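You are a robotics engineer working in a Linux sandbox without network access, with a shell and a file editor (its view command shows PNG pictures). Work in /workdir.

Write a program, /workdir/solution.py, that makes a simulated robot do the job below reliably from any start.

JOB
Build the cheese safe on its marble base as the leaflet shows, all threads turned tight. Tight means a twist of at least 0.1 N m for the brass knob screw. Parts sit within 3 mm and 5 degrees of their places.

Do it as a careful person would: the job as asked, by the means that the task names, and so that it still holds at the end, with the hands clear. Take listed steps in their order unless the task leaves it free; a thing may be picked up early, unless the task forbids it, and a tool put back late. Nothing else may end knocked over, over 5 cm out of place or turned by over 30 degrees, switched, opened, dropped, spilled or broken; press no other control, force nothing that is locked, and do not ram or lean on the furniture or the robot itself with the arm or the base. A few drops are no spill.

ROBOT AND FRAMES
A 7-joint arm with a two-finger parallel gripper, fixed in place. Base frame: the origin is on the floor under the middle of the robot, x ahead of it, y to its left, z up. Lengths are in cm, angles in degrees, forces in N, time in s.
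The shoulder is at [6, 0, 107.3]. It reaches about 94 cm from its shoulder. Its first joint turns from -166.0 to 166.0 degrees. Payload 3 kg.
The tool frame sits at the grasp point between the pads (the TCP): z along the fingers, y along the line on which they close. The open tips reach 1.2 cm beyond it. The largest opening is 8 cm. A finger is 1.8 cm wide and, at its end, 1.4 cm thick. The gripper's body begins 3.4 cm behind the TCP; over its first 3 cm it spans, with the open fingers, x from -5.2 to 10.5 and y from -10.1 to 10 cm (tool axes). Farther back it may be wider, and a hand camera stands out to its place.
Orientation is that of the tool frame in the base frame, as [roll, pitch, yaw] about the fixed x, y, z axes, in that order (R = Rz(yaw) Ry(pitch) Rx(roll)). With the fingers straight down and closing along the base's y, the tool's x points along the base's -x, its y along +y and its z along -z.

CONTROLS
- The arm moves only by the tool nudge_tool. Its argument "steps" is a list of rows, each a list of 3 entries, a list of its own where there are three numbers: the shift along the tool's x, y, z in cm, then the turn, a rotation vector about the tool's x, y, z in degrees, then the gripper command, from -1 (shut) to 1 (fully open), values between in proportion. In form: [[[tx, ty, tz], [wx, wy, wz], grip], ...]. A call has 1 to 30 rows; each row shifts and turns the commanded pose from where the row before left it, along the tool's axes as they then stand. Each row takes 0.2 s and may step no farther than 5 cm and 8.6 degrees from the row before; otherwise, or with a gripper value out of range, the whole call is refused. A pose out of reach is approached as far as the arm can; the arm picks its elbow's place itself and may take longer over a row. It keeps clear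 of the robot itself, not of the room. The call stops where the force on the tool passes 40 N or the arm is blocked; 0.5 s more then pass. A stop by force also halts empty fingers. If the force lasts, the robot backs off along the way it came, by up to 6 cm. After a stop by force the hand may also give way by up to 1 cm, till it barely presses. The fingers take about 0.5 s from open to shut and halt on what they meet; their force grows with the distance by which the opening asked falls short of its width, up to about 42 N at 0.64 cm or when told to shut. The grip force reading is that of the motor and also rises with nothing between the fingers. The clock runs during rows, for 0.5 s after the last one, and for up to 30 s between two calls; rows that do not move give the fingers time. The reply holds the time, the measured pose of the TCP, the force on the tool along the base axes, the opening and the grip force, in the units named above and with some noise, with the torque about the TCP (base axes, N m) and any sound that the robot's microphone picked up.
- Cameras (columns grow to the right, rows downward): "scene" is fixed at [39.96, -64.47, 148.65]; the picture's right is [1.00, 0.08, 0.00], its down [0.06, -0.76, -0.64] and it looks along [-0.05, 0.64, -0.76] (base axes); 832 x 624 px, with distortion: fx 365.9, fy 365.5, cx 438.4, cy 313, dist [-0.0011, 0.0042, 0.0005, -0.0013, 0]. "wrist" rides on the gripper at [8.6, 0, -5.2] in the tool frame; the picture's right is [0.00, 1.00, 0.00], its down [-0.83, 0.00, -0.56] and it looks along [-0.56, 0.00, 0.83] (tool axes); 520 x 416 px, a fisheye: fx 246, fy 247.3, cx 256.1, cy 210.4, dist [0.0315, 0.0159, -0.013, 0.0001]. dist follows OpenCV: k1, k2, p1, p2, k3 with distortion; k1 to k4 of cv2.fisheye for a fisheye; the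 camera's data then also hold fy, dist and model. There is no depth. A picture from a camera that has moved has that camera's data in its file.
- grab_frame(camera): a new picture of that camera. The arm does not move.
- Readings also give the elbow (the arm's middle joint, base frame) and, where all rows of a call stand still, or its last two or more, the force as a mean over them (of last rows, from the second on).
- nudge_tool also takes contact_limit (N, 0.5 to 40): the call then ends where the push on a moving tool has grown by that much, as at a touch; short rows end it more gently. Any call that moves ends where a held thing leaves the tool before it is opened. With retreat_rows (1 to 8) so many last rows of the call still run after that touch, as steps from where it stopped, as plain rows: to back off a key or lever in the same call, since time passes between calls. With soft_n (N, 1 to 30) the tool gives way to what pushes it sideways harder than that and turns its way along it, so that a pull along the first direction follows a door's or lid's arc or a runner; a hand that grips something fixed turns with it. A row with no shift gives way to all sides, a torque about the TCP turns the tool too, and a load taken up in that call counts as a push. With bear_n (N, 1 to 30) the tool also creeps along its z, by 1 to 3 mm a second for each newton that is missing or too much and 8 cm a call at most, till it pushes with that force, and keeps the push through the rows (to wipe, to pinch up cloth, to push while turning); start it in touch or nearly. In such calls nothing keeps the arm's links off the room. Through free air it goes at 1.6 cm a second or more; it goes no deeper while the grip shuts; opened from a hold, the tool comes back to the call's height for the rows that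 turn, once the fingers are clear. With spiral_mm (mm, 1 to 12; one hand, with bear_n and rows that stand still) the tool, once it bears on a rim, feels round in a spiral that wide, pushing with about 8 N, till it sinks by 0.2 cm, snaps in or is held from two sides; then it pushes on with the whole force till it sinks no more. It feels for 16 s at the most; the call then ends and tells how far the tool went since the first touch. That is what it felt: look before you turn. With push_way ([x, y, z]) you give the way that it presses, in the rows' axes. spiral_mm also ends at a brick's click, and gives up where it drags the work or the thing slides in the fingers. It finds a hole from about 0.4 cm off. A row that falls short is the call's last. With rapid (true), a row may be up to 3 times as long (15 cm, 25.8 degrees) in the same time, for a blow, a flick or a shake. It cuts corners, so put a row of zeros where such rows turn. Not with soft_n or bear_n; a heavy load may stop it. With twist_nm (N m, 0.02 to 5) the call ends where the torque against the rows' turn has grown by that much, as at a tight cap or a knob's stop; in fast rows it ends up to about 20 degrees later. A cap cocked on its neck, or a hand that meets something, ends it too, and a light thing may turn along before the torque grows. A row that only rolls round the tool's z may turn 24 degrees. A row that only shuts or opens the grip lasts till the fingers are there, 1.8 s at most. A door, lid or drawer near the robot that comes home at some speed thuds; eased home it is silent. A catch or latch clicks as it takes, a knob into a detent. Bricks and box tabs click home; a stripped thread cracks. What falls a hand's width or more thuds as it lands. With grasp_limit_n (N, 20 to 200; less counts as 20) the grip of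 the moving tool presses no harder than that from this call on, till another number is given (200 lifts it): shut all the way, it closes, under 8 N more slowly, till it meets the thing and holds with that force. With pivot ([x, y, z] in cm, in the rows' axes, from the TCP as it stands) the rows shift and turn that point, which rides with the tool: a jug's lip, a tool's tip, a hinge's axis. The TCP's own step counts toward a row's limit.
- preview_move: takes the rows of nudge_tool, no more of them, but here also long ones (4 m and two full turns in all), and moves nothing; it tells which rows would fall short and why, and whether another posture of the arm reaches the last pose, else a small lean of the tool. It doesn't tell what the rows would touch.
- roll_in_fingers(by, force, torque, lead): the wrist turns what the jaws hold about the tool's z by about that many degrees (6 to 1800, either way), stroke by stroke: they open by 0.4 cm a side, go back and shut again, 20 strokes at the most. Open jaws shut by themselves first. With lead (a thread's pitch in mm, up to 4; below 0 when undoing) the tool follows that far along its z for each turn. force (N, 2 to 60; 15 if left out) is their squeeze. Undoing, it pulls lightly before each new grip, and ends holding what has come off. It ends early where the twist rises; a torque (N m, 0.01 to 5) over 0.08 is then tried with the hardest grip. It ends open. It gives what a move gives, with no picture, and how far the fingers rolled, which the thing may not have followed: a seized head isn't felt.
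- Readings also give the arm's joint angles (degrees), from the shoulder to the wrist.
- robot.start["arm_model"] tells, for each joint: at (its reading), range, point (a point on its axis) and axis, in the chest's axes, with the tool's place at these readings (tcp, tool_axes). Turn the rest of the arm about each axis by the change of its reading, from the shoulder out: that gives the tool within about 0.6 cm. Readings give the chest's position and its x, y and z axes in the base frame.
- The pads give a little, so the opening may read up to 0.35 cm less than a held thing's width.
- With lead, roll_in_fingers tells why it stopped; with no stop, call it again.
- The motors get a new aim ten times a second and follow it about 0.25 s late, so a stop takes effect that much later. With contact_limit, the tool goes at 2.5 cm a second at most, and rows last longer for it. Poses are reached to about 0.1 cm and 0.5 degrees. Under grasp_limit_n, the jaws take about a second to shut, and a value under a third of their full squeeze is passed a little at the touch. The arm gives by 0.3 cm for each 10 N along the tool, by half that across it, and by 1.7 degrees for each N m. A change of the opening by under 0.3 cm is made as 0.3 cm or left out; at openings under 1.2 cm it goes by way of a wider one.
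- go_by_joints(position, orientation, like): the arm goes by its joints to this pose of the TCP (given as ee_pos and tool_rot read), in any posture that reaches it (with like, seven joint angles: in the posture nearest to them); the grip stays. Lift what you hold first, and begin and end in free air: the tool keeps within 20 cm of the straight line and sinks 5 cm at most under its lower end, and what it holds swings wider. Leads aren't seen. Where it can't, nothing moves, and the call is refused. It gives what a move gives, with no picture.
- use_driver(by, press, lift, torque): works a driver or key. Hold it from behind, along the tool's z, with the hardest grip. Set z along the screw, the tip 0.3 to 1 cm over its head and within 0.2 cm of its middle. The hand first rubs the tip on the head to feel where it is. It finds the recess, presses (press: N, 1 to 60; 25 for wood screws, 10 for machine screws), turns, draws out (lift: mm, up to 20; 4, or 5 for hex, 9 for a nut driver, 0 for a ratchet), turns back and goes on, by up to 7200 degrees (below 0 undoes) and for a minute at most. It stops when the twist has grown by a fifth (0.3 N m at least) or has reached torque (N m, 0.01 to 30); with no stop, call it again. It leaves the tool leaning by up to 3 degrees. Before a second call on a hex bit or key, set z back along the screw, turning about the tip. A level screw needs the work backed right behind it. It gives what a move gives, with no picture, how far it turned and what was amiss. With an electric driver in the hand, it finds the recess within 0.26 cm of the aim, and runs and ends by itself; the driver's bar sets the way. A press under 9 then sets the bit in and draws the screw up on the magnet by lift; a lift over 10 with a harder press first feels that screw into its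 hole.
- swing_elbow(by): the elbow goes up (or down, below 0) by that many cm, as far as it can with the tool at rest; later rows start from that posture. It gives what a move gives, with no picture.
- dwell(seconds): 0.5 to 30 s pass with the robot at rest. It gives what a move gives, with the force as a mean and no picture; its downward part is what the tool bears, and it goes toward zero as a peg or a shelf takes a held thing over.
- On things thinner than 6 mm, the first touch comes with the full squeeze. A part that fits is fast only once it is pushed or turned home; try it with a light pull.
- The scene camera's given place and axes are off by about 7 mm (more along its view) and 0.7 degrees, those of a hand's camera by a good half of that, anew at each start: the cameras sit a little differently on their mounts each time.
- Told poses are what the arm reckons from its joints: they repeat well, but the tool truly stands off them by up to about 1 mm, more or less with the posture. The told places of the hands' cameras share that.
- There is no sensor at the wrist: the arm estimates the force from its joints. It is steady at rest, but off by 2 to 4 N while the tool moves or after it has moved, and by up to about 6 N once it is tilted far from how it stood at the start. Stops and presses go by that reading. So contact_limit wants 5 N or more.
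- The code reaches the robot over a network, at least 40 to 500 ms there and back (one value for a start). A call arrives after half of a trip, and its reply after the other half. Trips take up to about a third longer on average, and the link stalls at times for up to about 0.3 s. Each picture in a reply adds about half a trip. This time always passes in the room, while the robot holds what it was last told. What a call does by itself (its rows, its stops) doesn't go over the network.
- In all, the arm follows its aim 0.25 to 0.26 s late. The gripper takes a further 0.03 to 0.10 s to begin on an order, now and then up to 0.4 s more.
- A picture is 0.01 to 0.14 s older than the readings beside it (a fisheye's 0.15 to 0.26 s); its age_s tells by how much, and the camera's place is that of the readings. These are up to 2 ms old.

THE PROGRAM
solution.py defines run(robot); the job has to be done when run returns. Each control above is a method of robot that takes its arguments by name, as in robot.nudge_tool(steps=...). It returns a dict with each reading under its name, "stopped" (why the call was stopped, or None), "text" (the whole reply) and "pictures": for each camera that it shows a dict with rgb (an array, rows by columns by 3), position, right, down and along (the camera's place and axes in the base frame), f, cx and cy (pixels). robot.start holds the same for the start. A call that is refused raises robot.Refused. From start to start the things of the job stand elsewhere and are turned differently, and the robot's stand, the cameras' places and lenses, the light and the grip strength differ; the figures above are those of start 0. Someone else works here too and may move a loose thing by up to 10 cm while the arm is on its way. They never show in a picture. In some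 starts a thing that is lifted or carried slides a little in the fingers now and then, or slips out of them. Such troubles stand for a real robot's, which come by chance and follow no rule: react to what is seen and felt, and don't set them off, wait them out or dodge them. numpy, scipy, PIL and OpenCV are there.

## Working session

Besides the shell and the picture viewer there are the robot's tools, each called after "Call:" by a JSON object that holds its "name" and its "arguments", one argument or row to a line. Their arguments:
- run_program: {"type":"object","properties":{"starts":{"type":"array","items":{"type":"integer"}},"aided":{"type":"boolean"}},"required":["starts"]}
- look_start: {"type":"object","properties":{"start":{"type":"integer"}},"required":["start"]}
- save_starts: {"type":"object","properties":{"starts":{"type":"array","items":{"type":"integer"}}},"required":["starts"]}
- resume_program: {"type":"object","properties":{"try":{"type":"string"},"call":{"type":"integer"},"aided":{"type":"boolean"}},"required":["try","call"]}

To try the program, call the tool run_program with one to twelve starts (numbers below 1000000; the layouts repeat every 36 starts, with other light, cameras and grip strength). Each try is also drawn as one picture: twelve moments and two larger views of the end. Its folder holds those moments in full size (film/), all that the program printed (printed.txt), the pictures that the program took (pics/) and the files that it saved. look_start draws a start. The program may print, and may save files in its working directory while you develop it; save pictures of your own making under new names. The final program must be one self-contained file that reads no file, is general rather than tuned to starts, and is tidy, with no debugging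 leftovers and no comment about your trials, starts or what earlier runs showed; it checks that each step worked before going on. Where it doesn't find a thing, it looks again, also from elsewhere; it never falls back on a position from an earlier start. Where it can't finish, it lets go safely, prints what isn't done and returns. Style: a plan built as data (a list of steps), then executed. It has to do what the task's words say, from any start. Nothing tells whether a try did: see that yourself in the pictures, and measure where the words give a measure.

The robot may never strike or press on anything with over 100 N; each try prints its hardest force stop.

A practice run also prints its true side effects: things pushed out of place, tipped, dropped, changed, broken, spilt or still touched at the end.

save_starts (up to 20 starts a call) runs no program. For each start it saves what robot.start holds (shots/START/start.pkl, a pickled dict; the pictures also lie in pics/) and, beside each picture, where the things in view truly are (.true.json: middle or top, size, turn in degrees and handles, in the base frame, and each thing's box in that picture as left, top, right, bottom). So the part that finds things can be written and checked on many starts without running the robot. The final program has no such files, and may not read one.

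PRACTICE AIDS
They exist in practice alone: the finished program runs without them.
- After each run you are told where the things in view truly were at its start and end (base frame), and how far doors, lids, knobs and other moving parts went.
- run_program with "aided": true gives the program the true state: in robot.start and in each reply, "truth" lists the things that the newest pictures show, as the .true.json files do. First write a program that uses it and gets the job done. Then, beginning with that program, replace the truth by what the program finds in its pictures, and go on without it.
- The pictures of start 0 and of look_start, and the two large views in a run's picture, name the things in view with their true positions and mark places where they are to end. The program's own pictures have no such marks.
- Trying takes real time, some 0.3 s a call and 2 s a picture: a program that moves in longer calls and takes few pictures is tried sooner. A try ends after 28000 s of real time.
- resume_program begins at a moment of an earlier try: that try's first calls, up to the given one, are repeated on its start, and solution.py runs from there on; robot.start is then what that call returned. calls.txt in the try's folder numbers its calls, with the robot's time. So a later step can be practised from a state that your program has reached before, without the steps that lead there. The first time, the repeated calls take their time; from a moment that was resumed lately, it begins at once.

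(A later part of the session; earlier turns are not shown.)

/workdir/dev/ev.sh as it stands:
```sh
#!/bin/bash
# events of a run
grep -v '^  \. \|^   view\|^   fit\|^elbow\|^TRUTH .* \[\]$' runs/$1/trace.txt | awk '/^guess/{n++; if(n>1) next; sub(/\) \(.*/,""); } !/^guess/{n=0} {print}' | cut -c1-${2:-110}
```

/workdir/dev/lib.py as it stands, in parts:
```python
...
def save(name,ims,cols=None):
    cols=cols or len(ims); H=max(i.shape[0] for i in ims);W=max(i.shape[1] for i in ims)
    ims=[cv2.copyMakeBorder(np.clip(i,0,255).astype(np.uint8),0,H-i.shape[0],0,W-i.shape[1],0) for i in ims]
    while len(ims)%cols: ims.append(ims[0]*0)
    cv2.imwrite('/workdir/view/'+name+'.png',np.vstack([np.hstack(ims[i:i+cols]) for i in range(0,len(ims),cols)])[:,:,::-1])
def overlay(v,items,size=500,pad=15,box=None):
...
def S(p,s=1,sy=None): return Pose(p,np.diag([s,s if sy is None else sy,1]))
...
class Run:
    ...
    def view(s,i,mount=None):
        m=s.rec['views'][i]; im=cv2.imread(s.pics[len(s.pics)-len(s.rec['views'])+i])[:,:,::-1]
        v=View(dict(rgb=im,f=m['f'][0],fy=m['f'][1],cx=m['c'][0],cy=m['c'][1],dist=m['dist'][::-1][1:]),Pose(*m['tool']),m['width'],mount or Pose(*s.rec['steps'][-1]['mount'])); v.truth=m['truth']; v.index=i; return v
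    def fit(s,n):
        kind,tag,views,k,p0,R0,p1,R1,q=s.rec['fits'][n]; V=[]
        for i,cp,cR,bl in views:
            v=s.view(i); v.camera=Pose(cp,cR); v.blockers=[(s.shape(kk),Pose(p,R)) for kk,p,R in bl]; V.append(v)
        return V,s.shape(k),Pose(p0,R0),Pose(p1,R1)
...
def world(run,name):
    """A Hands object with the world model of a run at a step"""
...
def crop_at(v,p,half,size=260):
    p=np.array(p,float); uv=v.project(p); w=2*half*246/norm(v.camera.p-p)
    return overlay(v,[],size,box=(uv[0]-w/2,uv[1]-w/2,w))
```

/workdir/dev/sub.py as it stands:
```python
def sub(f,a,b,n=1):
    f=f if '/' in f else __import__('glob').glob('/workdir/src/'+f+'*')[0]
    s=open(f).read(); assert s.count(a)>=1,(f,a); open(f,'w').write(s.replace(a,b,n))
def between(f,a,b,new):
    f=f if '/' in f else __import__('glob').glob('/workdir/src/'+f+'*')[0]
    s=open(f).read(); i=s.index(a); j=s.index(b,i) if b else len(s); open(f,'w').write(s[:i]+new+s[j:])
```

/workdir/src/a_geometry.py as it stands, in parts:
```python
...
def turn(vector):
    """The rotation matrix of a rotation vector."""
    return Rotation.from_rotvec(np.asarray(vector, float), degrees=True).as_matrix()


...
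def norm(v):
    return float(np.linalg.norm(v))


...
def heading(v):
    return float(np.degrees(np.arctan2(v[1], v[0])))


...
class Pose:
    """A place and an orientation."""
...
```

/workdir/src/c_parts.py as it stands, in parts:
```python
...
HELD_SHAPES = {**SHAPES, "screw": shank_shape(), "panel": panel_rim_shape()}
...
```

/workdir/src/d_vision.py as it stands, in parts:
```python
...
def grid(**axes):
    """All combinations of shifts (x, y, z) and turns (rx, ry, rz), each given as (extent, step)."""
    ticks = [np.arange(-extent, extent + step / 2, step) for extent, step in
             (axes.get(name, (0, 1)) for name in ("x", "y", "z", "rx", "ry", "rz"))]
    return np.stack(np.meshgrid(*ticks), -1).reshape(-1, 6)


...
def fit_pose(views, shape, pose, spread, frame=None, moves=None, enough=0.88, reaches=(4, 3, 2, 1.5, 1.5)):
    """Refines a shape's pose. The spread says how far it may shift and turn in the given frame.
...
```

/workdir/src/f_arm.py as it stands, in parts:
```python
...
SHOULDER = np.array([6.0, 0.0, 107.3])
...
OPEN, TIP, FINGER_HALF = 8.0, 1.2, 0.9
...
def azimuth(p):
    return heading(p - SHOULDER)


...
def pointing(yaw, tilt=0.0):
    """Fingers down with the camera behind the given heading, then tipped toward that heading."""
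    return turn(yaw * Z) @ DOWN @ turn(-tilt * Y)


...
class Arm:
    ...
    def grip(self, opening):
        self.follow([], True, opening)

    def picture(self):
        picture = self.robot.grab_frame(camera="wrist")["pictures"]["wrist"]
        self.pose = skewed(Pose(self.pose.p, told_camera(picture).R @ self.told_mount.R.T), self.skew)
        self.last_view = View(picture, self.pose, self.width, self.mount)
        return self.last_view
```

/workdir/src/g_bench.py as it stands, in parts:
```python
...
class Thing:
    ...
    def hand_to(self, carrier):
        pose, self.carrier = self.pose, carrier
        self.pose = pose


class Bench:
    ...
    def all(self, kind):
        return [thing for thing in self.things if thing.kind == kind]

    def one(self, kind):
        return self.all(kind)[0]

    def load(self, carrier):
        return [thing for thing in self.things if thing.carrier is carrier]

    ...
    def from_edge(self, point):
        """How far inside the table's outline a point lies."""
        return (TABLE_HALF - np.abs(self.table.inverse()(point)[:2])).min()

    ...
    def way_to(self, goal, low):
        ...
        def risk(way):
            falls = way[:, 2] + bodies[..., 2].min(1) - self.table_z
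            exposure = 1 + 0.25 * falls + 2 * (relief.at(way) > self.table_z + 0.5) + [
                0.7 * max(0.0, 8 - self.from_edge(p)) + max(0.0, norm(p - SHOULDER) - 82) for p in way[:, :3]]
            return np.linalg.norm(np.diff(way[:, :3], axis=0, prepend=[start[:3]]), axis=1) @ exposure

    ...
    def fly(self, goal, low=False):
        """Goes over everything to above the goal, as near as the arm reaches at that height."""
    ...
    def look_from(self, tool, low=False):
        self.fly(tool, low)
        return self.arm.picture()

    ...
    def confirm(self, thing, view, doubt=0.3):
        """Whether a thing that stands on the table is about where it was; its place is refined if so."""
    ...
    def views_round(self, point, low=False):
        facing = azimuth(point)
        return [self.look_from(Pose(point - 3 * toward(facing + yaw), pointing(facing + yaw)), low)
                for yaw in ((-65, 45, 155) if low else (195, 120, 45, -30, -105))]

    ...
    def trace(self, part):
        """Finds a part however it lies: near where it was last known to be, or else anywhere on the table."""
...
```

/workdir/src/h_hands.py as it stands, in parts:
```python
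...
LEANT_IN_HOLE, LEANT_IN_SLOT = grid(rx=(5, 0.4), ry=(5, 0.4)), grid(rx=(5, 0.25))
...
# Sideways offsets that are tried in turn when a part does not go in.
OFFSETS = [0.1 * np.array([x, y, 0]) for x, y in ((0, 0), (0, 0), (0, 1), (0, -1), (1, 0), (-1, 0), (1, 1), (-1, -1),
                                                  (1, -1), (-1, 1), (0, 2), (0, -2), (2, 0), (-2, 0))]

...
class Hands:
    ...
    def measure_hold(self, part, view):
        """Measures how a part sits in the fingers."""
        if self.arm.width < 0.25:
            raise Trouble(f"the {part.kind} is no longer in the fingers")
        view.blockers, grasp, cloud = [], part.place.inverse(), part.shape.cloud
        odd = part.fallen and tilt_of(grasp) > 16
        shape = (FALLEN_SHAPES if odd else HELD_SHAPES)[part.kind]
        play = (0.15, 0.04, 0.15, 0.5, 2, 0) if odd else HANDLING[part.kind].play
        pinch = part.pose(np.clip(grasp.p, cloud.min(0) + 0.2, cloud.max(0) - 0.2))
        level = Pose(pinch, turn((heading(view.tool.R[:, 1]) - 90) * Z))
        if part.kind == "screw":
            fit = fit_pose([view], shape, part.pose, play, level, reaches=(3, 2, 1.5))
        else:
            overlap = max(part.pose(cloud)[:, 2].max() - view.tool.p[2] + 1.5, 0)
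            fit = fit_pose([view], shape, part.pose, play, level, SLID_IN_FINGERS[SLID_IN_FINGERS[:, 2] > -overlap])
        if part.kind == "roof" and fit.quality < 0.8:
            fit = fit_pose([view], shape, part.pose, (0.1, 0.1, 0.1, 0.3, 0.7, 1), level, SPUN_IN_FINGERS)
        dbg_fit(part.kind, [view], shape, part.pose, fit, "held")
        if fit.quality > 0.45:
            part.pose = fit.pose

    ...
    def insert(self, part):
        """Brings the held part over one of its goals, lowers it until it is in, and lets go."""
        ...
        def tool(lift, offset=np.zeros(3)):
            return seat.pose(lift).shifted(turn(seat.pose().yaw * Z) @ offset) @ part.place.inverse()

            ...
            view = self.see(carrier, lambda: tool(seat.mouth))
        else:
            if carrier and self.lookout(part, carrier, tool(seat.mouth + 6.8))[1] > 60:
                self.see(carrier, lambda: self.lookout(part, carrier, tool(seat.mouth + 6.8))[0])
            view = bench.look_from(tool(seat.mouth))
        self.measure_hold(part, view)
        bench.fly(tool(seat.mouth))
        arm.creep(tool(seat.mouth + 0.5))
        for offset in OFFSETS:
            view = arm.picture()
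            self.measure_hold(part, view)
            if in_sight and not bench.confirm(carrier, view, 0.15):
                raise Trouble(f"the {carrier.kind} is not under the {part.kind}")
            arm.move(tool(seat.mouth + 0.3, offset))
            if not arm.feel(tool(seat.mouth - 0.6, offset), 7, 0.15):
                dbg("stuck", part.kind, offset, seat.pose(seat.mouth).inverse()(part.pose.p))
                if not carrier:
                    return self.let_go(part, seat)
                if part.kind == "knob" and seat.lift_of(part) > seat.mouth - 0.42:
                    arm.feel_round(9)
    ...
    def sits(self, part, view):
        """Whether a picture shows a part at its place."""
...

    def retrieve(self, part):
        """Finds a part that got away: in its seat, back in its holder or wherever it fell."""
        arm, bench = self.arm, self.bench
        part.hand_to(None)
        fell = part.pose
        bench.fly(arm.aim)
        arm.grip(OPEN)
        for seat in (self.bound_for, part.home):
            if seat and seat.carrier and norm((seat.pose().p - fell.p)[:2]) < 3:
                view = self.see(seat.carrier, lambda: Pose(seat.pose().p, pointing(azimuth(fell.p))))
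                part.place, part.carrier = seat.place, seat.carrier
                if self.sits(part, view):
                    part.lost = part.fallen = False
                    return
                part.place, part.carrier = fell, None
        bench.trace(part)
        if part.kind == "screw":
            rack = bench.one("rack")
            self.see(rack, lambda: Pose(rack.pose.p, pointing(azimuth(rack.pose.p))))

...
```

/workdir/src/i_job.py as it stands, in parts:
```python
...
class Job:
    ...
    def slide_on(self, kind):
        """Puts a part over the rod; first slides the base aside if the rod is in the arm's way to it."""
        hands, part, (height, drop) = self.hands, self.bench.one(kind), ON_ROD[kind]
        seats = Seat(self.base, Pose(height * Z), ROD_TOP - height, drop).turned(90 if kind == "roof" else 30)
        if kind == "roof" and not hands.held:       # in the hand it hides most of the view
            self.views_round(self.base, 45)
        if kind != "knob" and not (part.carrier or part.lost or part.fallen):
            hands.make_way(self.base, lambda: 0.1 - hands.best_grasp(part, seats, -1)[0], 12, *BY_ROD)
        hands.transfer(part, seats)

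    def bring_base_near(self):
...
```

```bash
cd /workdir && grep -n "def panel" -A26 src/c_parts.py; grep -n "FALLEN_SHAPES =\|HELD_SHAPES =" -A3 src/c_parts.py; bash dev/ev.sh 057_start30 120 | grep -n "TROUBLE\|TRACE\|FORCED\|TRUTH\|guess" | head -30; bash dev/ev.sh 057_start23 120 | grep -A32 "STEP run the screw" | head -50
```

```text
51:def panel_shape():
52-    """It is long along x and thin along y."""
53-    shape = Shape().outline(rectangle(PANEL_LONG, 0.6), PANEL_HIGH, 0.45, GREEN)
54-    for x, y in rectangle(PANEL_LONG, 0.6):
55-        shape.line((x, y, 2), (x, y, PANEL_HIGH), 0.9, -np.sign(x) * X)
56-    return shape.block((-PANEL_LONG / 2, -0.3, 0), (PANEL_LONG / 2, 0.3, PANEL_HIGH))
57-
58-
59-def roof_shape():
60-    shape = Shape().outline(rectangle(18, 18), ROOF_PLATE, 0.6)
61-    shape.ring(2.2, ROOF_HIGH, 32).ring(0.75, ROOF_HIGH, 24, DARK)
62-    return shape.block((-9, -9, 0), (9, 9, ROOF_PLATE)).drum(2.2, ROOF_PLATE, ROOF_HIGH)
63-
64-
65-def knob_shape():
66-    shape = Shape().ring(0.32, KNOB_HIGH, 16, DARK).ring(1.7, KNOB_HIGH - 0.3, 36).ring(1.4, KNOB_HIGH, 24)
67-    shape.ring(0.75, 0, 24, DARK).ring(1.68, 0, 24).wall([(0, 1.7), (KNOB_HIGH - 0.3, 1.7)], 0.3, WHITE)
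68-    return shape.drum(1.7, 0, KNOB_HIGH - 0.3).drum(1.4, 0, KNOB_HIGH)
69-
70-
71-def screw_shape():
72-    shape = Shape().ring(0.5, SCREW_HIGH - 0.1, 20)
73-    return shape.drum(0.5, SHANK, SCREW_HIGH - 0.1).drum(0.25, 0, SHANK)
74-
75-
76-def shank_shape():
77-    """What shows of the screw while the fingers cover its head."""
--
82:def panel_rim_shape():
83-    """What shows of a panel that is seen edge on, from over its end toward x."""
84-    shape, a, t = Shape(), PANEL_LONG / 2, 0.3
85-    for side in (1, -1):
86-        shape.line((-a, side * t, PANEL_HIGH), (a, side * t, PANEL_HIGH), 0.9, -side * Y, GREEN)
87-        shape.line((a, side * t, 0), (a, side * t, PANEL_HIGH), 0.9, -side * Y, GREEN)
88-    for x, z, inward, contrast in ((a, 0, Z, GREEN), (a, PANEL_HIGH, -X, ANY), (-a, PANEL_HIGH, X, GREEN)):
89-        shape.line((x, -0.2, z), (x, 0.2, z), 0.03, inward, contrast)
90-    return shape.block((-a, -t, 0), (a, t, PANEL_HIGH))
91-
92-
93:def panel_frame_shape():
94-    """A panel's four bars, from any side."""
95-    shape, flat = Shape(), Pose(PANEL_HIGH / 2 * Z, turn(90 * X))
96-    for z in (-0.3, 0.3):
97-        shape.outline(rectangle(PANEL_LONG, PANEL_HIGH), z, 0.9, GREEN)
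98-        shape.outline(rectangle(PANEL_LONG - 2 * BAR, PANEL_HIGH - 2 * BAR)[::-1], z, 0.9, GREEN)
99-    half = np.array([PANEL_LONG / 2, PANEL_HIGH / 2, 0.3])
100-    for axis in (X, Y):
101-        inset = (2 * half - BAR) * axis
102-        shape.block(-half + inset, half).block(-half, half - inset)
103-    return Shape().include(shape, flat)
104-
105-
106-def whole_screw_shape():
107-    return shank_shape().ring(0.5, SCREW_HIGH - 0.1, 20)
108-
109-
110-def holder_shape(length, width, height):
111-    shape = Shape().outline(rectangle(length, width), height, 0.4)
112-    return shape.block((-length / 2, -width / 2, 0), (length / 2, width / 2, height))
113-
114-
115-def driver_shape():
116-    """Its origin is its tip. Its handle has flats toward x and y, and is wider along x."""
117-    shape = Shape().wall([(13.9, 1.5), (14.7, 1.58), (15.5, 1.62), (19.3, 1.63)], 0.4, oval=OVAL)
118-    shape.wall([(10.8, 1.32), (11.8, 1.27)], 0.3, BLUE, OVAL).wall([(0.8, 0.28), (8, 0.28)], 0.6)
119-    for z, half_x, half_y in ((10.65, 1.2, 1.11), (12.93, 1.32, 1.22)):
144:HELD_SHAPES = {**SHAPES, "screw": shank_shape(), "panel": panel_rim_shape()}
145:FALLEN_SHAPES = {**SHAPES, "screw": whole_screw_shape(), "panel": panel_frame_shape()}
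24:FORCED DROP shelf [18.51 58.13 77.8 ]
25:TROUBLE slide the shelf over the rod it slipped out of the fingers (forced)
26:TRACE shelf [18.51 58.13 74.31]
27:TRUTH shelf [([18.5, 58.2, 75.1], -45.0, 0)]
28:guess shelf (0.47, 0.99) 520 [18.49 58.23 75.15] 0.1 (0.99, 0.99, 0.99
29:TRUTH shelf [([18.5, 58.2, 75.1], -45.0, 0)]
70:TROUBLE slide in panel 2 it slipped out of the fingers
71:TRACE panel [59.67 43.47 74.31]
72:guess panel (0.32, 0.17) 532 [60.96 45.07 80.47] 31.86 (0.16, 0.17, 0.13
73:TROUBLE slide in panel 2 the panel was not found again
102:TROUBLE tighten the screw the arm was stopped (stopped in row 5: the force on the tool changed by as much as was asked; 
STEP run the screw into the knob call 403 cpu 98
grasp screw yaw -50.0 tilt 10.0 (0.38, 10.0, 0.0) [0.   0.   2.76] to base 0.0
width screw 0.88
stuck screw [0. 0. 0.] [ 0.02  0.02 -0.05]
stuck screw [0. 0. 0.] [-0.02  0.02 -0.06]
stuck screw [0.  0.1 0. ] [ 0.03  0.08 -0.05]
stuck screw [ 0.  -0.1  0. ] [-0.05 -0.06 -0.05]
stuck screw [0.1 0.  0. ] [ 0.1  -0.06 -0.07]
stuck screw [-0.1  0.   0. ] [-0.07  0.04 -0.06]
stuck screw [0.1 0.1 0. ] [ 0.12  0.1  -0.08]
stuck screw [-0.1 -0.1  0. ] [-0.11 -0.07 -0.06]
stuck screw [ 0.1 -0.1  0. ] [ 0.2  -0.19 -0.1 ]
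stuck screw [-0.1  0.1  0. ] [-0.11  0.09 -0.07]
stuck screw [0.  0.2 0. ] [ 0.02  0.13 -0.09]
stuck screw [ 0.  -0.2  0. ] [ 0.01 -0.14 -0.09]
stuck screw [0.2 0.  0. ] [ 0.23 -0.04 -0.1 ]
stuck screw [-0.2  0.   0. ] [-0.19  0.02 -0.12]
TROUBLE run the screw into the knob the screw does not go in
stuck screw [0. 0. 0.] [ 0.06 -0.04 -0.15]
stuck screw [0. 0. 0.] [ 0.06 -0.03 -0.11]
stuck screw [0.  0.1 0. ] [ 0.02 -0.01 -0.14]
stuck screw [ 0.  -0.1  0. ] [-0.03 -0.05 -0.15]
stuck screw [0.1 0.  0. ] [ 0.09  0.   -0.17]
stuck screw [-0.1  0.   0. ] [-0.01 -0.04 -0.17]
stuck screw [0.1 0.1 0. ] [ 0.05  0.09 -0.16]
stuck screw [-0.1 -0.1  0. ] [-0.09 -0.08 -0.16]
stuck screw [ 0.1 -0.1  0. ] [ 0.08 -0.07 -0.19]
stuck screw [-0.1  0.1  0. ] [-0.1   0.04 -0.18]
stuck screw [0.  0.2 0. ] [ 0.04  0.2  -0.19]
stuck screw [ 0.  -0.2  0. ] [ 0.01 -0.19 -0.19]
stuck screw [0.2 0.  0. ] [ 0.22 -0.02 -0.21]
stuck screw [-0.2  0.   0. ] [-0.18 -0.03 -0.2 ]
TROUBLE run the screw into the knob the screw does not go in
```

```bash
cd /workdir && awk '/STEP run the screw/{f=1} f' runs/057_start23/trace.txt | grep -n "fit\|stuck\|TROUBLE\|grasp\|down\|screw top\|width" | cut -c1-170 | awk 'NR<=16 || (NR>=100 && NR<=125)'; echo; awk '/TROUBLE slide in panel 2 it slipped/{f=1} f' runs/057_start30/trace.txt | grep -v "^   view\|fallen" | cut -c1-170 | head -48 | tail -26
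```

```text
24:grasp screw yaw -50.0 tilt 10.0 (0.38, 10.0, 0.0) [0.   0.   2.76] to base 0.0
28:   fit 201  block [119] q0.70 n121 [-0.14 -0.04 -0.    0.    0.    1.98] | [76.4  25.19 73.99] -24.5 T [-0.1   0.09  0.04] 2 tilt 0
31:   fit 202  block [120] q0.69 n104 [ 0.04 -0.13 -0.03  0.    0.   -1.8 ] | [76.44 25.06 73.96] -26.3 T [-0.06 -0.04  0.01] 1 tilt 0
38:width screw 0.88
44:   fit 203  base [121] q0.75 n220 [ 0.02  0.03 -0.03  0.    0.   -0.  ] | [41.16 56.9  73.96] 45.09 T [ 0.06  0.   -0.06] 90 tilt 0
45:   fit 204 held screw [121] q0.47 n32 [-0.04  0.01 -0.   -0.    0.   -0.  ] | [41.05 56.79 93.99] 105.1 T [ 0.05  0.19 -0.11] -24 tilt 3
49:   fit 205 held screw [122] q0.62 n32 [-0.02  0.01  0.   -0.    0.    0.  ] | [41.11 56.88 91.52] 105.1 T [ 0.11  0.18 -0.08] -24 tilt 3
50:   fit 206  base [122] q0.80 n186 [ 0.    0.   -0.03  0.    0.   -0.02] | [41.16 56.91 73.96] 45.07 T [ 0.06  0.01 -0.07] 90 tilt 0
53:stuck screw [0. 0. 0.] [ 0.02  0.02 -0.05]
56:   fit 207 held screw [123] q0.50 n32 [ 0.    0.01  0.    0.   -0.    0.  ] | [41.12 56.9  91.43] 105.11 T [ 0.11  0.2  -0.07] -24 tilt 3
57:   fit 208  base [123] q0.71 n185 [-0.01  0.01 -0.02  0.    0.   -0.01] | [41.15 56.91 73.97] 45.06 T [ 0.05  0.01 -0.05] 90 tilt 0
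60:stuck screw [0. 0. 0.] [-0.02  0.02 -0.06]
63:   fit 209 held screw [124] q0.56 n32 [-0.01 -0.01 -0.   -0.    0.    0.  ] | [41.12 56.86 91.51] 105.11 T [ 0.12  0.16 -0.09] -23 tilt 3
64:   fit 210  base [124] q0.68 n184 [ 0.    0.02 -0.03  0.    0.    0.  ] | [41.15 56.93 73.96] 45.06 T [ 0.05  0.03 -0.06] 90 tilt 0
67:stuck screw [0.  0.1 0. ] [ 0.03  0.08 -0.05]
70:   fit 211 held screw [125] q0.56 n32 [ 0.02  0.02  0.   -0.    0.    0.  ] | [41.05 56.9  91.5 ] 105.08 T [ 0.05  0.2  -0.1 ] -23 tilt 5
278:   fit 267 fallen screw [154, 155, 153] q0.35 n162 [-0.02  0.    0.02 -0.44 -0.27  0.  ] | [56.61 41.04 78.21] -49.79 T [0.11 0.43 0.51] 155 tilt 82
279:   fit 268 fallen screw [154, 155, 153] q0.44 n177 [-0.03  0.08  0.   -0.    0.    0.87] | [56.4  39.83 76.82] 176.07 T [-0.05  0.01  0.1 ] 21 tilt 82
280:   fit 269 fallen screw [154, 155, 153] q0.39 n170 [-0.07 -0.    0.    0.    0.   -0.18] | [56.53 41.33 77.21] -94.09 T [-0.02 -0.05  0.13] 111 tilt 82
281:   fit 270 fallen screw [154, 155, 153] q0.65 n145 [ 0.01 -0.03 -0.14  0.67  0.05 -0.41] | [56.41 39.8  76.68] 175.66 T [-0.03 -0.03 -0.03] 21 tilt 82
282:   fit 271 fallen screw [154, 155, 153] q0.48 n60 [ 0.12 -0.11  0.    0.    0.   -0.  ] | [56.71 41.04 75.27] 117.12 T [ 0.21  0.44 -0.83] -38 tilt 82
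283:   fit 272 fallen screw [154, 155, 153] q0.56 n54 [-0.03 -0.04  0.    0.    0.    0.  ] | [56.52 40.98 76.99] -152.43 T [ 0.02  0.38 -0.71] 53 tilt 82
284:   fit 273 fallen screw [154, 155, 153] q0.50 n60 [ 0.02  0.01  0.01 -0.2   0.14  0.  ] | [56.73 41.04 75.28] 117.12 T [ 0.23  0.45 -0.82] -38 tilt 82
285:   fit 274 fallen screw [154, 155, 153] q0.54 n125 [-0.05 -0.03 -0.12  2.   -0.37  1.11] | [56.33 39.7  76.71] -14.64 T [-0.05 -0.11 -0.15] -170 tilt 82
286:   fit 275 fallen screw [154, 155, 153] q0.47 n148 [-0.   -0.06 -0.02 -0.17 -0.19  1.01] | [56.43 41.21 76.98] 10.4 T [ 0.02 -0.17 -0.06] -145 tilt 82
287:   fit 276 fallen screw [154, 155, 153] q0.55 n124 [ 0.    0.   -0.01  0.42 -0.08  0.31] | [56.33 39.7  76.7 ] -15.17 T [-0.05 -0.11 -0.15] -170 tilt 82
288:   fit 277 fallen screw [154, 155, 153] q0.49 n136 [-0.04  0.05  0.06  1.02 -0.04 -0.34] | [56.52 39.7  76.79] 175.93 T [ 0.06 -0.1  -0.08] 21 tilt 82
289:   fit 278 fallen screw [154, 155, 153] q0.54 n121 [-0.02 -0.05  0.02  3.09  0.38 -0.45] | [56.43 41.18 77.06] -132.42 T [-0.03 -0.14 -0.19] 73 tilt 82
290:   fit 279 fallen screw [154, 155, 153] q0.49 n140 [-0.05  0.03  0.03  0.39 -0.   -0.43] | [56.47 39.73 76.82] 175.32 T [ 0.02 -0.07 -0.04] 20 tilt 82
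291:   fit 280 fallen screw [154, 155, 153] q0.44 n89 [-0.09  0.03 -0.02 -0.68  0.1  -0.07] | [56.58 40.54 75.55] 131.24 T [ 0.06  0.28 -0.63] -24 tilt 82
292:   fit 281 fallen screw [154, 155, 153] q0.60 n57 [-0.06  0.05 -0.05 -0.01 -0.07 -0.01] | [56.53 41.03 76.99] -141.93 T [-0.04  0.6  -0.69] 63 tilt 82
293:   fit 282 fallen screw [154, 155, 153] q0.44 n89 [-0.01 -0.01 -0.01 -0.06 -0.06  0.03] | [56.57 40.53 75.54] 131.26 T [ 0.05  0.27 -0.64] -24 tilt 82
296:grasp screw yaw 180.0 tilt 80.0 (0.55, 3.66, 76.34) [ 0.8  -0.    2.22] to None 0.0
300:   fit 283 fallen screw [156] q0.52 n56 [ 0.01 -0.   -0.    0.   -0.01  0.03] | [56.42 39.79 76.68] -94.36 T [-0.02 -0.03 -0.03] 111 tilt 82
303:   fit 284 fallen screw [157] q0.46 n54 [ 0.02 -0.02 -0.02 -0.02 -0.01  0.04] | [56.43 39.77 76.66] -94.36 T [-0.01 -0.05 -0.05] 111 tilt 82
310:width screw 0.94
314:   fit 285 held screw [158] q0.76 n49 [-0.01 -0.04  0.01 -0.03  0.06  0.  ] | [53.27 45.3  79.81] -52.07 T [-0.04  0.01 -0.03] 139 tilt 61
318:   fit 286 held screw [159] q0.78 n49 [-0.   -0.02 -0.02 -0.    0.05 -0.  ] | [53.23 45.32 78.02] -52.03 T [ 0.03 -0.06 -0.03] 139 tilt 61
322:down screw [0. 0. 0.] 0.2 -0.03
333:   fit 287 fallen screw [161, 162, 160] q0.48 n162 [ 0.02  0.01  0.   -0.    0.   -0.  ] | [52.77 46.   78.19] -28.8 T [0.07 0.   1.29] -180 tilt 0
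334:   fit 288 fallen screw [161, 162, 160] q0.38 n133 [-0.04 -0.06  0.    0.    0.    0.  ] | [52.27 46.15 76.47] -117.03 T [-0.43  0.15  1.17] 92 tilt 0
335:   fit 289 fallen screw [161, 162, 160] q0.54 n162 [ 0.   -0.05 -0.05  0.56 -0.52 -0.  ] | [52.77 45.96 78.14] -28.8 T [ 0.08 -0.04  1.24] -180 tilt 0

  . 269 656.9 [61.86, 43.59, 91.73] [179.9, 0.1, -95.4] [1.58, -0.05, 0.59]  7.99 
  . 271 662.3 [65.0, 47.29, 91.77] [180.0, 0.0, 14.7] [0.75, -2.19, -0.82]  7.99 
guess panel (0.28, 0.27) 371 [62.09 46.62 79.73] 179.85 (0.16, 0.07, 0.24, 0.27) (90.0, 127.0, 1.0, 180.0)
guess panel (0.25, 0.15) 508 [60.82 44.88 80.1 ] 34.07 (0.14, 0.13, 0.15) (90.0, 28.0, 34.0)
TRUTH panel []
  . 273 678.4 [62.05, 50.73, 91.8] [180.0, -0.1, 169.1] [2.6, -0.4, 0.1]  7.99 
  . 274 680.6 [61.87, 51.01, 91.74] [-180.0, -0.1, 155.3] [2.64, -2.08, -2.21]  7.99 
  . 276 686.0 [64.26, 46.72, 91.74] [180.0, -0.1, -94.8] [2.99, -3.09, -2.07]  7.99 
  . 278 691.4 [67.42, 50.49, 91.72] [-179.9, -0.1, 15.3] [1.13, -2.06, 0.07]  7.99 
guess panel (0.31, 0.24) 343 [64.47 49.78 79.76] 179.64 (0.07, 0.24, 0.16, 0.24) (90.0, 180.0, 4.0, 0.0)
guess panel (0.27, 0.26) 334 [62.08 46.62 79.75] 179.91 (0.1, 0.26, 0.21) (90.0, 180.0, 92.0)
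TRUTH panel []
  . 280 707.7 [58.85, 46.61, 93.02] [179.9, 0.2, 168.2] [-0.3, -1.2, 0.1]  7.99 
  . 281 709.9 [58.21, 46.31, 93.03] [179.8, 0.2, 154.2] [3.14, -1.4, -1.41]  7.99 
  . 283 715.2 [60.63, 42.04, 93.01] [180.0, 0.0, -96.0] [0.83, -0.63, 0.81]  7.99 
  . 285 720.6 [63.82, 45.71, 93.02] [180.0, 0.3, 13.9] [0.16, -1.51, -1.53]  7.99 
guess panel (0.26, 0.3) 428 [63.41 48.33 80.96] 32.46 (0.11, 0.16, 0.3, 0.23) (90.0, 178.0, 32.0, 44.0)
guess panel (0.25, 0.22) 489 [61.27 45.5  80.66] 40.27 (0.09, 0.16, 0.22) (90.0, 27.0, 40.0)
TRUTH panel []
  . 287 736.5 [58.42, 46.0, 92.66] [179.9, -0.1, 168.1] [0.3, -2.1, 0.1]  7.99 
  . 288 738.6 [58.09, 46.08, 92.64] [179.9, -0.2, 154.2] [0.04, -1.36, -1.23]  7.99 
  . 290 744.0 [60.44, 41.74, 92.66] [180.0, 0.0, -96.0] [0.88, -1.17, -0.08]  7.99 
  . 292 749.4 [63.68, 45.44, 92.68] [179.8, -0.1, 13.9] [0.01, -1.17, 0.54]  7.99 
guess panel (0.27, 0.31) 410 [63.44 48.37 80.71] 31.47 (0.15, 0.23, 0.31, 0.1) (90.0, 180.0, 31.0, 90.0)
guess panel (0.25, 0.28) 435 [59.68 43.42 79.75] 0.2 (0.13, 0.09, 0.28) (90.0, 82.0, 0.0)
TRUTH panel []
```

```bash
cd /workdir && for f in runs/0[3-5]*/trace.txt; do awk -v f=$(basename $(dirname $f)) '/STEP run the screw/{s=1} /STEP tighten/{s=0} s&&/held screw/&&n<2{n++; if(n==2) h=$0} s&&/ base \[/&&n==2&&!b{b=$0} s&&/^stuck screw/{k++} END{if(h) {sub(/.*q0/,"q0",h); split(h,a,"[[]"); sub(/.* T /,"",h); sub(/.* T /,"",b); sub(/\].*/,"]",b); print f, a[1], h, "base", b, "stuck", k+0}}' $f; done | cut -c1-120 | tail -40
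```

```text
051_start20 q0.91 n32  [ 0.03 -0.08  0.06] -12 tilt 0 base [-0.02 -0.02  0.03] stuck 0
052_start13 q0.84 n31  [ 0.13 -0.06 -0.18] -1 tilt 0 base [ 0.07 -0.08 -0.09] stuck 0
052_start15 q0.94 n32  [ 0.04  0.04 -0.09] -18 tilt 1 base [-0.  0. -0.] stuck 0
052_start16    fit 282 held screw  [-0.03 -0.03 -0.11] 1 tilt 0 base [-0.07 -0.   -0.02] stuck 0
052_start18 q0.91 n32  [ 0.02 -0.08 -0.13] -0 tilt 1 base [ 0.1  -0.04 -0.08] stuck 0
052_start22 q0.91 n33  [-0.05  0.02 -0.1 ] -1 tilt 2 base [ 0.06 -0.04 -0.02] stuck 0
054_start18 q0.89 n36  [ 0.09 -0.04 -0.07] 97 tilt 72 base  stuck 2
056_start18 q0.47 n38  [-0.06  0.05 -0.08] -80 tilt 55 base make way base [-8.49  8.49  0.  ] stuck 0
057_start23 q0.62 n32  [ 0.11  0.18 -0.08] -24 tilt 3 base [ 0.06  0.01 -0.07] stuck 28
057_start26 q0.77 n31  [ 0.07 -0.01 -0.02] -2 tilt 1 base [0.09 0.04 0.02] stuck 0
057_start30 q0.91 n34  [ 0.04  0.08 -0.01] 0 tilt 0 base [ 0.06 -0.01 -0.01] stuck 0
```

```bash
cd /workdir && sed -n 1,95p dev/lib.py | grep -n "^def \|^class \|    def " | cut -c1-170; cat > /tmp/t1.py <<'E'
exec(open('/workdir/dev/lib.py').read())
R=Run('057_start23'); rec=pickle.load(open('/workdir/runs/057_start23/rec.pkl','rb'))
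ims=[]
for n in (205,207,211):
    kind,tag,vs,key,p,Rr,fp,fR,q=rec['fits'][n]
    v=R.view(vs[0][0]); v.camera=Pose(vs[0][1],vs[0][2]); v.blockers=[]
    pose=Pose(p,Rr); sh=HELD_SHAPES['screw']
    t=[t for t in v.truth if 'brass' in t['name']][0]
    level=Pose(v.tool.p, turn((heading(v.tool.R[:,1])-90)*Z))
    for play in ((0.15,0.05,0.03,0,0,0),(0.15,0.05,0.03,3,4,0),(0.15,0.05,0.15,3,4,0)):
        for reaches in ((3,2,1.5),(6,4,3,2,1.5)):
            f=fit_pose([v],sh,pose,play,level,reaches=reaches)
            print(n,play,reaches,'q%.2f'%f.quality,f.x,f.pose(1.6*Z)-t['centre'],f.pose.lean,t['tilt'])
    ims+=[crop_at(v,pose(1.0*Z),80,5) if 0 else overlay(v,[(sh,Pose(fp,fR))],400)]
save('t',ims,3)
E
python3 /tmp/t1.py 2>&1 | tail -22
```

```text
4:def tool_of(o): return Pose(o['ee_pos'],Rotation.from_euler('xyz',o['tool_rot'],degrees=True).as_matrix())
5:def save(name,ims,cols=None):
10:def overlay(v,items,size=500,pad=15,box=None):
24:def rect(v,pose,half,res,step=None):
32:def S(p,s=1,sy=None): return Pose(p,np.diag([s,s if sy is None else sy,1]))
33:def views_of(run):
38:def label(im,t):
40:class Run:
41:    def __init__(s,name):
43:    def shape(s,k):
45:    def view(s,i,mount=None):
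48:    def fit(s,n):
53:    def show(s,n,size=450,**k):
55:class FakeArm:
57:def table_of(R,st):
65:def world(run,name):
74:def explain(h,tool,opening,others):
80:def guess_world(run,i):
93:def crop_at(v,p,half,size=260):
205 (0.15, 0.05, 0.03, 0, 0, 0) (3, 2, 1.5) q0.62 [-0.002  0.021  0.001  0.     0.     0.   ] [0.108 0.177 0.719] 0.17431777986944433 3
205 (0.15, 0.05, 0.03, 0, 0, 0) (6, 4, 3, 2, 1.5) q0.93 [-0.205  0.018 -0.006  0.     0.     0.   ] [-0.006  0.009  0.712] 0.17431777986944433 3
205 (0.15, 0.05, 0.03, 3, 4, 0) (3, 2, 1.5) q0.69 [ 0.001 -0.     0.001  0.579 -0.351  0.   ] [0.122 0.18  0.719] 0.6508574773208392 3
205 (0.15, 0.05, 0.03, 3, 4, 0) (6, 4, 3, 2, 1.5) q0.84 [-0.139  0.003 -0.005  0.471  2.049  0.   ] [0.015 0.027 0.718] 1.9609030716642757 3
205 (0.15, 0.05, 0.15, 3, 4, 0) (3, 2, 1.5) q0.66 [-0.004 -0.     0.01   0.584 -0.077  0.   ] [0.116 0.171 0.729] 0.49647605261615335 3
205 (0.15, 0.05, 0.15, 3, 4, 0) (6, 4, 3, 2, 1.5) q0.91 [-0.108 -0.    -0.092  0.586  1.27   0.   ] [0.041 0.065 0.629] 1.2395687587907962 3
207 (0.15, 0.05, 0.03, 0, 0, 0) (3, 2, 1.5) q0.50 [0.008 0.003 0.001 0.    0.    0.   ] [0.111 0.196 0.73 ] 0.17654146733157794 3
207 (0.15, 0.05, 0.03, 0, 0, 0) (6, 4, 3, 2, 1.5) q0.90 [-0.198 -0.001 -0.006  0.     0.     0.   ] [-0.004  0.024  0.723] 0.17654146733157794 3
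207 (0.15, 0.05, 0.03, 3, 4, 0) (3, 2, 1.5) q0.53 [0.018 0.    0.001 0.054 0.524 0.   ] [0.112 0.195 0.731] 0.41564954405903387 3
207 (0.15, 0.05, 0.03, 3, 4, 0) (6, 4, 3, 2, 1.5) q0.81 [-0.131 -0.001 -0.004  0.009  1.983  0.   ] [0.012 0.048 0.729] 1.871458832915876 3
207 (0.15, 0.05, 0.15, 3, 4, 0) (3, 2, 1.5) q0.53 [0.008 0.    0.02  0.005 0.575 0.   ] [0.106 0.185 0.75 ] 0.4767987951441843 3
207 (0.15, 0.05, 0.15, 3, 4, 0) (6, 4, 3, 2, 1.5) q0.81 [-0.097 -0.003 -0.084  0.128  1.383  0.   ] [0.039 0.085 0.648] 1.2668946727356514 3
211 (0.15, 0.05, 0.03, 0, 0, 0) (3, 2, 1.5) q0.56 [ 0.032 -0.008  0.001  0.     0.     0.   ] [0.056 0.207 0.702] 0.3542537749421121 5
211 (0.15, 0.05, 0.03, 0, 0, 0) (6, 4, 3, 2, 1.5) q0.93 [-0.235 -0.014 -0.008  0.     0.     0.   ] [-0.092 -0.015  0.693] 0.3542537749421121 5
211 (0.15, 0.05, 0.03, 3, 4, 0) (3, 2, 1.5) q0.50 [ 0.008 -0.002  0.    -0.138 -0.025  0.   ] [0.04  0.19  0.701] 0.3672605461380482 5
211 (0.15, 0.05, 0.03, 3, 4, 0) (6, 4, 3, 2, 1.5) q0.91 [-0.132 -0.005 -0.004 -0.213  2.843  0.   ] [-0.069  0.028  0.703] 3.2050774897063277 5
211 (0.15, 0.05, 0.15, 3, 4, 0) (3, 2, 1.5) q0.56 [ 0.036 -0.003  0.04  -0.178  0.438  0.   ] [0.052 0.204 0.742] 0.8168243195040661 5
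211 (0.15, 0.05, 0.15, 3, 4, 0) (6, 4, 3, 2, 1.5) q0.91 [-0.095 -0.006 -0.078 -0.135  2.457  0.   ] [-0.043  0.065  0.628] 2.8144188225513966 5
```

```bash
cd /workdir && cat > /tmp/t1.py <<'E'
exec(open('/workdir/dev/lib.py').read())
import glob,os
MV=grid(x=(0.4,0.05),z=(0.2,0.1))
for folder in sorted(glob.glob('/workdir/runs/05*')):
    if not os.path.exists(folder+'/rec.pkl'): continue
    rec=pickle.load(open(folder+'/rec.pkl','rb')); N=[n for n,f in enumerate(rec['fits']) if f[0]=='screw' and f[1]=='held']
    if not N: continue
    R=Run(os.path.basename(folder)); out=[]
    for n in N[:3]+N[10:30:8]+N[-2:]*(len(N)>4):
        kind,tag,vs,key,p,Rr,fp,fR,q=rec['fits'][n]
        try: v=R.view(vs[0][0])
        except Exception as e: continue
        v.camera=Pose(vs[0][1],vs[0][2]); v.blockers=[]
        pose=Pose(p,Rr); 
        if pose.lean>15: continue
        sh=HELD_SHAPES['screw']
        t=[t for t in v.truth if 'brass' in t['name']]
        if not t: continue
        level=Pose(v.tool.p, turn((heading(v.tool.R[:,1])-90)*Z))
        a=fit_pose([v],sh,pose,(0.15,0.05,0.03,0,0,0),level,reaches=(3,2,1.5))
        f=fit_pose([v],sh,pose,(0.15,0.05,0.03,0,0,0),level,MV,reaches=(3,2,1.5))
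        if abs(a.quality-f.quality)>.001: out.append('%.2f>%.2f %s>%s'%(a.quality,f.quality,a.pose(0.8*Z)-t[0]['centre'],f.pose(0.8*Z)-t[0]['centre']))
    print(os.path.basename(folder),len(N),*out,sep='\n   ' if out else ' ')
E
python3 /tmp/t1.py 2>&1 | tail -32
```

```text
051_start20 2
052_start13 2
052_start15 2
052_start16 2
052_start18 2
052_start22 2
054_start18 13
056_start18 16
057_start23
   36
   0.47>0.73 [ 0.049  0.187 -0.112]>[-0.152 -0.088 -0.111]
   0.62>0.97 [ 0.111  0.178 -0.081]>[-0.056 -0.072  0.02 ]
   0.50>0.97 [ 0.114  0.196 -0.07 ]>[-0.012  0.009 -0.069]
   0.38>0.87 [ 0.205  0.45  -0.095]>[-0.013  0.143  0.003]
   0.73>0.88 [ 0.18   0.303 -0.201]>[ 0.104  0.185 -0.001]
   0.78>0.87 [ 0.251  0.404 -0.262]>[-0.023  0.013 -0.464]
   0.86>0.97 [ 0.02  -0.039 -0.11 ]>[ 0.173  0.236 -0.31 ]
   0.86>0.94 [ 0.008  0.031 -0.191]>[ 0.103  0.191 -0.292]
057_start26
   2
   0.65>0.74 [ 0.001  0.015 -0.054]>[ 0.055  0.056 -0.152]
   0.77>0.90 [ 0.074 -0.006 -0.025]>[ 0.19   0.082 -0.223]
057_start30 2
```

```bash
cd /workdir && python3 - <<'E'
import sys; sys.path.insert(0,'dev')
from sub import *
sub('h','''            fit = fit_pose([view], shape, part.pose, play, level, reaches=(3, 2, 1.5))''',
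'''            fit = fit_pose([view], shape, part.pose, play, level, grid(x=(0.4, 0.05)), 0.7, (3, 2, 1.5))''')
sub('h','''        for offset in OFFSETS:
            view = arm.picture()
            self.measure_hold(part, view)
            if in_sight''','''        for offset in (1 + 0.4 * self.mishaps) * OFFSETS @ turn(22 * self.mishaps * Z):
            view = arm.picture()
            self.measure_hold(part, view)
            if in_sight''')
sub('h','''OFFSETS = [0.1 * np.array([x, y, 0]) for x, y in ((0, 0), (0, 0), (0, 1), (0, -1), (1, 0), (-1, 0), (1, 1), (-1, -1),
                                                  (1, -1), (-1, 1), (0, 2), (0, -2), (2, 0), (-2, 0))]''',
'''OFFSETS = 0.1 * np.array([(x, y, 0) for x, y in ((0, 0), (0, 0), (0, 1), (0, -1), (1, 0), (-1, 0), (1, 1), (-1, -1),
                                                 (1, -1), (-1, 1), (0, 2), (0, -2), (2, 0), (-2, 0))])''')
E
awk '/TROUBLE slide in panel 2 it slipped/{f=1} f' runs/057_start30/trace.txt | grep -v "^   view\|fallen\|^  \. " | cut -c1-150 | awk '/TROUBLE.*not found/{g=1} g' | head -14; awk '/STEP slide in panel 2/{f=1} /TROUBLE slide in panel 2 it slipped/{print; exit} f' runs/057_start30/trace.txt | tail -8 | cut -c1-170;  awk '/TROUBLE slide in panel 2 it slipped/{f=1} f' runs/057_start30/trace.txt | grep -v "^   view\|fallen\|^  \. " | cut -c1-150 | head -8
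```

```text
TROUBLE slide in panel 2 the panel was not found again
   fit 354  rack [114] q0.94 n101 [-1.02 -1.32 -0.    0.    0.    0.02] | [60.89 45.   74.  ] 142.9 T [-0.01 -0.    0.  ] 180 tilt 0
   fit 355  panel [114] q0.76 n78 [ 0.01  0.02 -0.07  0.    0.    0.  ] | [59.69 43.42 74.74] 142.9 T [ 0.09  0.02 -0.01] 180 tilt 0
grasp panel yaw 180.0 tilt 0.0 (0.99, 0.0, 0.0) [0.  0.  9.8] to base 0.0
   fit 356  rack [115] q0.99 n110 [0.   0.01 0.   0.   0.   0.02] | [60.89 45.01 74.01] 142.93 T [-0.01  0.01  0.01] 180 tilt 0
   fit 357  rack [116] q0.89 n105 [ 0.04 -0.01 -0.02  0.    0.    0.03] | [60.93 45.   73.99] 142.96 T [ 0.03 -0.   -0.01] 180 tilt 0
   fit 358  panel [115, 116] q0.93 n164 [-0.01 -0.   -0.    0.12 -0.09 -0.15] | [59.71 43.4  74.8 ] 142.81 T [ 0.11 -0.01  0.05] 180 tilt 0
width panel 0.54
   fit 359  base [117] q0.88 n642 [ 0.    0.01 -0.01  0.    0.    0.04] | [37.49 51.74 73.99] 38.74 T [-0.01 -0.06 -0.03] 90 tilt 0
   fit 360 held panel [117] q0.96 n77 [-0.01 -0.03  0.   -0.02  0.08 -0.16] | [32.05 47.35 89.82] -51.64 T [-0.06  0.07 -0.03] 179 tilt 0
   fit 361 held panel [118] q0.97 n77 [ 0.02 -0.03  0.02 -0.08 -0.09 -0.02] | [32.08 47.34 87.3 ] -51.68 T [-0.04 -0.04  0.05] 179 tilt 0
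   fit 362  base [118] q0.88 n621 [ 0.01 -0.02 -0.03  0.    0.   -0.03] | [37.5  51.72 73.98] 38.71 T [ 0.   -0.08 -0.04] 90 tilt 0
down panel [0. 0. 0.] 1.5 -0.01
   fit 363  panel [119] q1.00 n54 [0.02 0.01 0.01 0.   0.   0.  ] | [32.06 47.36 76.22] -51.37 T [-0.04 -0.04  0.07] 180 tilt 0
   fit 120  panel [69, 70] q0.92 n162 [-0.01  0.   -0.    0.03 -0.02 -0.01] | [59.68 43.42 74.8 ] 142.91 T [-0.02  0.02  0.05] 180 tilt 0
  . 244 581.2 [59.7, 43.43, 89.13] [179.9, 0.0, 142.9] [0.27, -2.27, -0.02]  2.21 
  . 245 582.6 [59.71, 43.43, 89.13] [179.9, 0.1, 142.9] [0.28, -2.28, 0.0]  2.21 
  . 246 585.7 [59.72, 43.39, 84.61] [179.9, 0.1, 142.9] [0.39, -0.32, -1.84]  2.21 
  . 247 587.1 [59.72, 43.39, 84.62] [179.9, 0.1, 142.9] [0.37, -0.35, -1.83]  0.54 
width panel 0.54
  . 248 588.6 [59.71, 43.4, 87.23] [179.9, 0.1, 142.9] [0.8, -1.6, 0.2]  0.0 stopped in row 5: the held thing left the tool; the commanded pose is now the measured one
TROUBLE slide in panel 2 it slipped out of the fingers
TROUBLE slide in panel 2 it slipped out of the fingers
   fit 121  rack [71] q0.85 n100 [ 1.01  1.31  0.    0.    0.   -0.04] | [61.91 46.32 74.01] 142.89 T [1.01 1.32 0.01] 180 tilt 0
   fit 122  panel [71] q0.15 n78 [-0.01 -0.01 -0.01  0.    0.   -0.  ] | [60.69 44.71 74.8 ] 142.89 T [1.09 1.31 0.05] 180 tilt 0
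TRACE panel [59.67 43.47 74.31]
TRUTH panel []
guess panel (0.32, 0.17) 532 [60.96 45.07 80.47] 31.86 (0.16, 0.17, 0.13) (90.0, 32.0, 26.0)
guess panel (0.28, 0.28) 359 [64.52 49.75 79.78] 0.12 (0.16, 0.15, 0.28) (90.0, 49.0, 0.0)
guess panel (0.28, 0.33) 396 [62.14 46.59 79.87] 178.87 (0.12, 0.33, 0.33) (90.0, 179.0, 180.0)
```

```bash
cd /workdir && python3 - <<'E'
import sys; sys.path.insert(0,'dev')
from sub import *
between('h','''    def retrieve(self, part):''','''        bench.trace(part)''','''    def is_seated(self, part, seat):
        """Whether a part that got away is seen in a seat."""
        carrier, was, fell = seat.carrier, seat.carrier.pose, part.place
        view = self.bench.look_from(Pose(seat.pose().p, pointing(azimuth(fell.p))))
        part.place, part.carrier, part.lost = seat.place, carrier, False
        if self.sits(part, view) or self.bench.confirm(carrier, view) and self.sits(part, view):
            part.fallen = False
        else:
            carrier.pose, part.place, part.carrier, part.lost = was, fell, None, True
        return not part.lost

    def retrieve(self, part):
        """Finds a part that got away: in its seat, back in its holder or wherever it fell."""
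        arm, bench = self.arm, self.bench
        part.hand_to(None)
        bench.fly(arm.aim)
        arm.grip(OPEN)
        for seat in (self.bound_for, part.home):
            if seat and seat.carrier and norm((seat.pose().p - part.pose.p)[:2]) < 3 and self.is_seated(part, seat):
                return
''')
sub('g','''                0.7 * max(0.0, 8 - self.from_edge(p)) + max(0.0, norm(p - SHOULDER) - 82) for p in way[:, :3]]''',
'''                0.7 * max(0.0, 8 + 0.6 * fall - self.from_edge(p)) + max(0.0, norm(p - SHOULDER) - 82)
                for p, fall in zip(way[:, :3], falls)]''')
sub('i','''        if kind == "roof" and not hands.held:       # in the hand it hides most of the view
            self.views_round(self.base, 45)
        if kind != "knob" and not (part.carrier or part.lost or part.fallen):
            hands''','''        if kind != "knob" and not (part.carrier or part.lost or part.fallen):
            if kind == "roof":      # in the hand it hides most of the view
                self.views_round(self.base, 45)
            hands''')
E
grep -n "def retrieve" -A16 src/h_hands.py; sed -n 55,73p dev/lib.py
cat > /tmp/t2.py <<'E'
exec(open('/workdir/dev/lib.py').read())
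import glob,os
for folder in sorted(glob.glob('/workdir/runs/05[127]*')):
    rec=pickle.load(open(folder+'/rec.pkl','rb')); S=[s for s in rec['steps'] if s['name']=='put on the roof']
    if not S: continue
    name=os.path.basename(folder); W=world(name,'put on the roof'); R=Run(name); b=[w for w in W if isinstance(w,Bench)][0] if isinstance(W,tuple) else W.bench
    i=[k for k,v in enumerate(rec['views']) if v['call']>S[0]['call']][0]
    v=R.view(i,b.arm.mount); base=b.one('base'); b.confirm(base,v); out=[]
    for post in b.all('post'):
        f=b.fit(post,[v],(0.02,0.02,0.02,0.5,0.5,1),moves=LEANT_IN_HOLE,enough=.75)
        out.append('q%.2f n%d %s'%(f.quality,f.count,(f.pose(12*Z)-post.pose(12*Z))[:2]))
    print(name,*out)
E
python3 /tmp/t2.py 2>&1 | tail
```

```text
713:    def retrieve(self, part):
714-        """Finds a part that got away: in its seat, back in its holder or wherever it fell."""
715-        arm, bench = self.arm, self.bench
716-        part.hand_to(None)
717-        bench.fly(arm.aim)
718-        arm.grip(OPEN)
719-        for seat in (self.bound_for, part.home):
720-            if seat and seat.carrier and norm((seat.pose().p - part.pose.p)[:2]) < 3 and self.is_seated(part, seat):
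721-                return
722-        bench.trace(part)
723-        if part.kind == "screw":
724-            rack = bench.one("rack")
725-            self.see(rack, lambda: Pose(rack.pose.p, pointing(azimuth(rack.pose.p))))
726-
727-    # Bringing things within reach
728-
729-    def make_way(self, holder, lack, most, *hold):
class FakeArm:
    pose=aim=Pose([40,30,100],DOWN); width=opening=8.0
def table_of(R,st):
    if isinstance(st['table'][2],tuple): return Pose(*st['table'][2])
    import json,os
    f='/workdir/dev/tables.pkl'; T=pickle.load(open(f,'rb')) if os.path.exists(f) else {}; s=int(R.dir.split('start')[-1])%36
    if s not in T:
        R=Run(sorted(d for d in glob.glob(f'/workdir/runs/02[5-9]_start{s}') if len(glob.glob(d+'/pics/*_wrist.png'))>25)[0].split('/')[-1]); arm=FakeArm(); arm.mount=Pose(*st['mount']); b=Bench(arm); b.table_z,b.table_tint=st['table'][:2]
        b.find_table(b.chart([R.view(i) for i in range(13)])); T[s]=(b.table.p,b.table.R); pickle.dump(T,open(f,'wb'))
    return Pose(*T[s])
def world(run,name):
    """A Hands object with the world model of a run at a step"""
    R=Run(run); st=[s for s in R.rec['steps'] if s['name'].startswith(name)][-1]; arm=FakeArm(); arm.mount=Pose(*st['mount']); b=Bench(arm); b.table_z,b.table_tint=st['table'][:2]; b.table=table_of(R,st)
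    b.things=[Thing(k,Pose(*p)) for k,p,_ in st['things']]
    for t,(_,_,c) in zip(b.things,st['things']): t.carrier=None if c is None else arm if c<0 else b.things[c]
    for t,(l,f,c,h) in zip(b.things,st.get('extra',[])):
        t.lost,t.fallen=l,f; t.home=h and Seat(b.things[h[0]],Pose(*h[1]),h[2],h[3])
        if c: t.colours=np.zeros(np.prod(BINS),np.float32); t.colours[c[0]]=c[1]
    return R,b,Hands(b)
052_start14 q0.00 n0 [0. 0.] q0.00 n0 [0. 0.] q1.00 n51 [-0.005 -0.002] q0.00 n0 [0. 0.]
052_start15 q0.00 n0 [0. 0.] q0.00 n0 [0. 0.] q0.00 n0 [0. 0.] q0.00 n0 [0. 0.]
052_start16 q0.00 n0 [0. 0.] q0.00 n0 [0. 0.] q0.96 n23 [-0.014 -0.015] q0.00 n0 [0. 0.]
052_start18 q0.00 n0 [0. 0.] q0.00 n0 [0. 0.] q0.00 n0 [0. 0.] q0.00 n0 [0. 0.]
052_start22 q0.00 n0 [0. 0.] q0.00 n0 [0. 0.] q0.00 n0 [0. 0.] q0.00 n0 [0. 0.]
057_start23 q0.94 n89 [-0.038 -0.026] q0.89 n81 [ 0.021 -0.005] q0.94 n77 [-0.011 -0.009] q0.93 n89 [ 0.005 -0.001]
057_start24 q0.98 n90 [0.017 0.014] q0.87 n85 [-0.028  0.005] q1.00 n74 [0.013 0.011] q0.74 n90 [-0.008  0.01 ]
057_start26 q0.97 n89 [-0.01   0.013] q0.95 n88 [-0.001  0.002] q0.95 n77 [-0.005 -0.011] q0.84 n81 [ 0.024 -0.001]
057_start27 q0.96 n90 [-0.021  0.031] q0.77 n90 [-0.016  0.017] q0.93 n74 [ 0.032 -0.01 ] q0.95 n86 [-0.002 -0.018]
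057_start30 q0.95 n91 [-0.011  0.001] q0.95 n80 [ 0.017 -0.011] q0.88 n77 [ 0.005 -0.025] q0.94 n90 [-0.001 -0.011]
```

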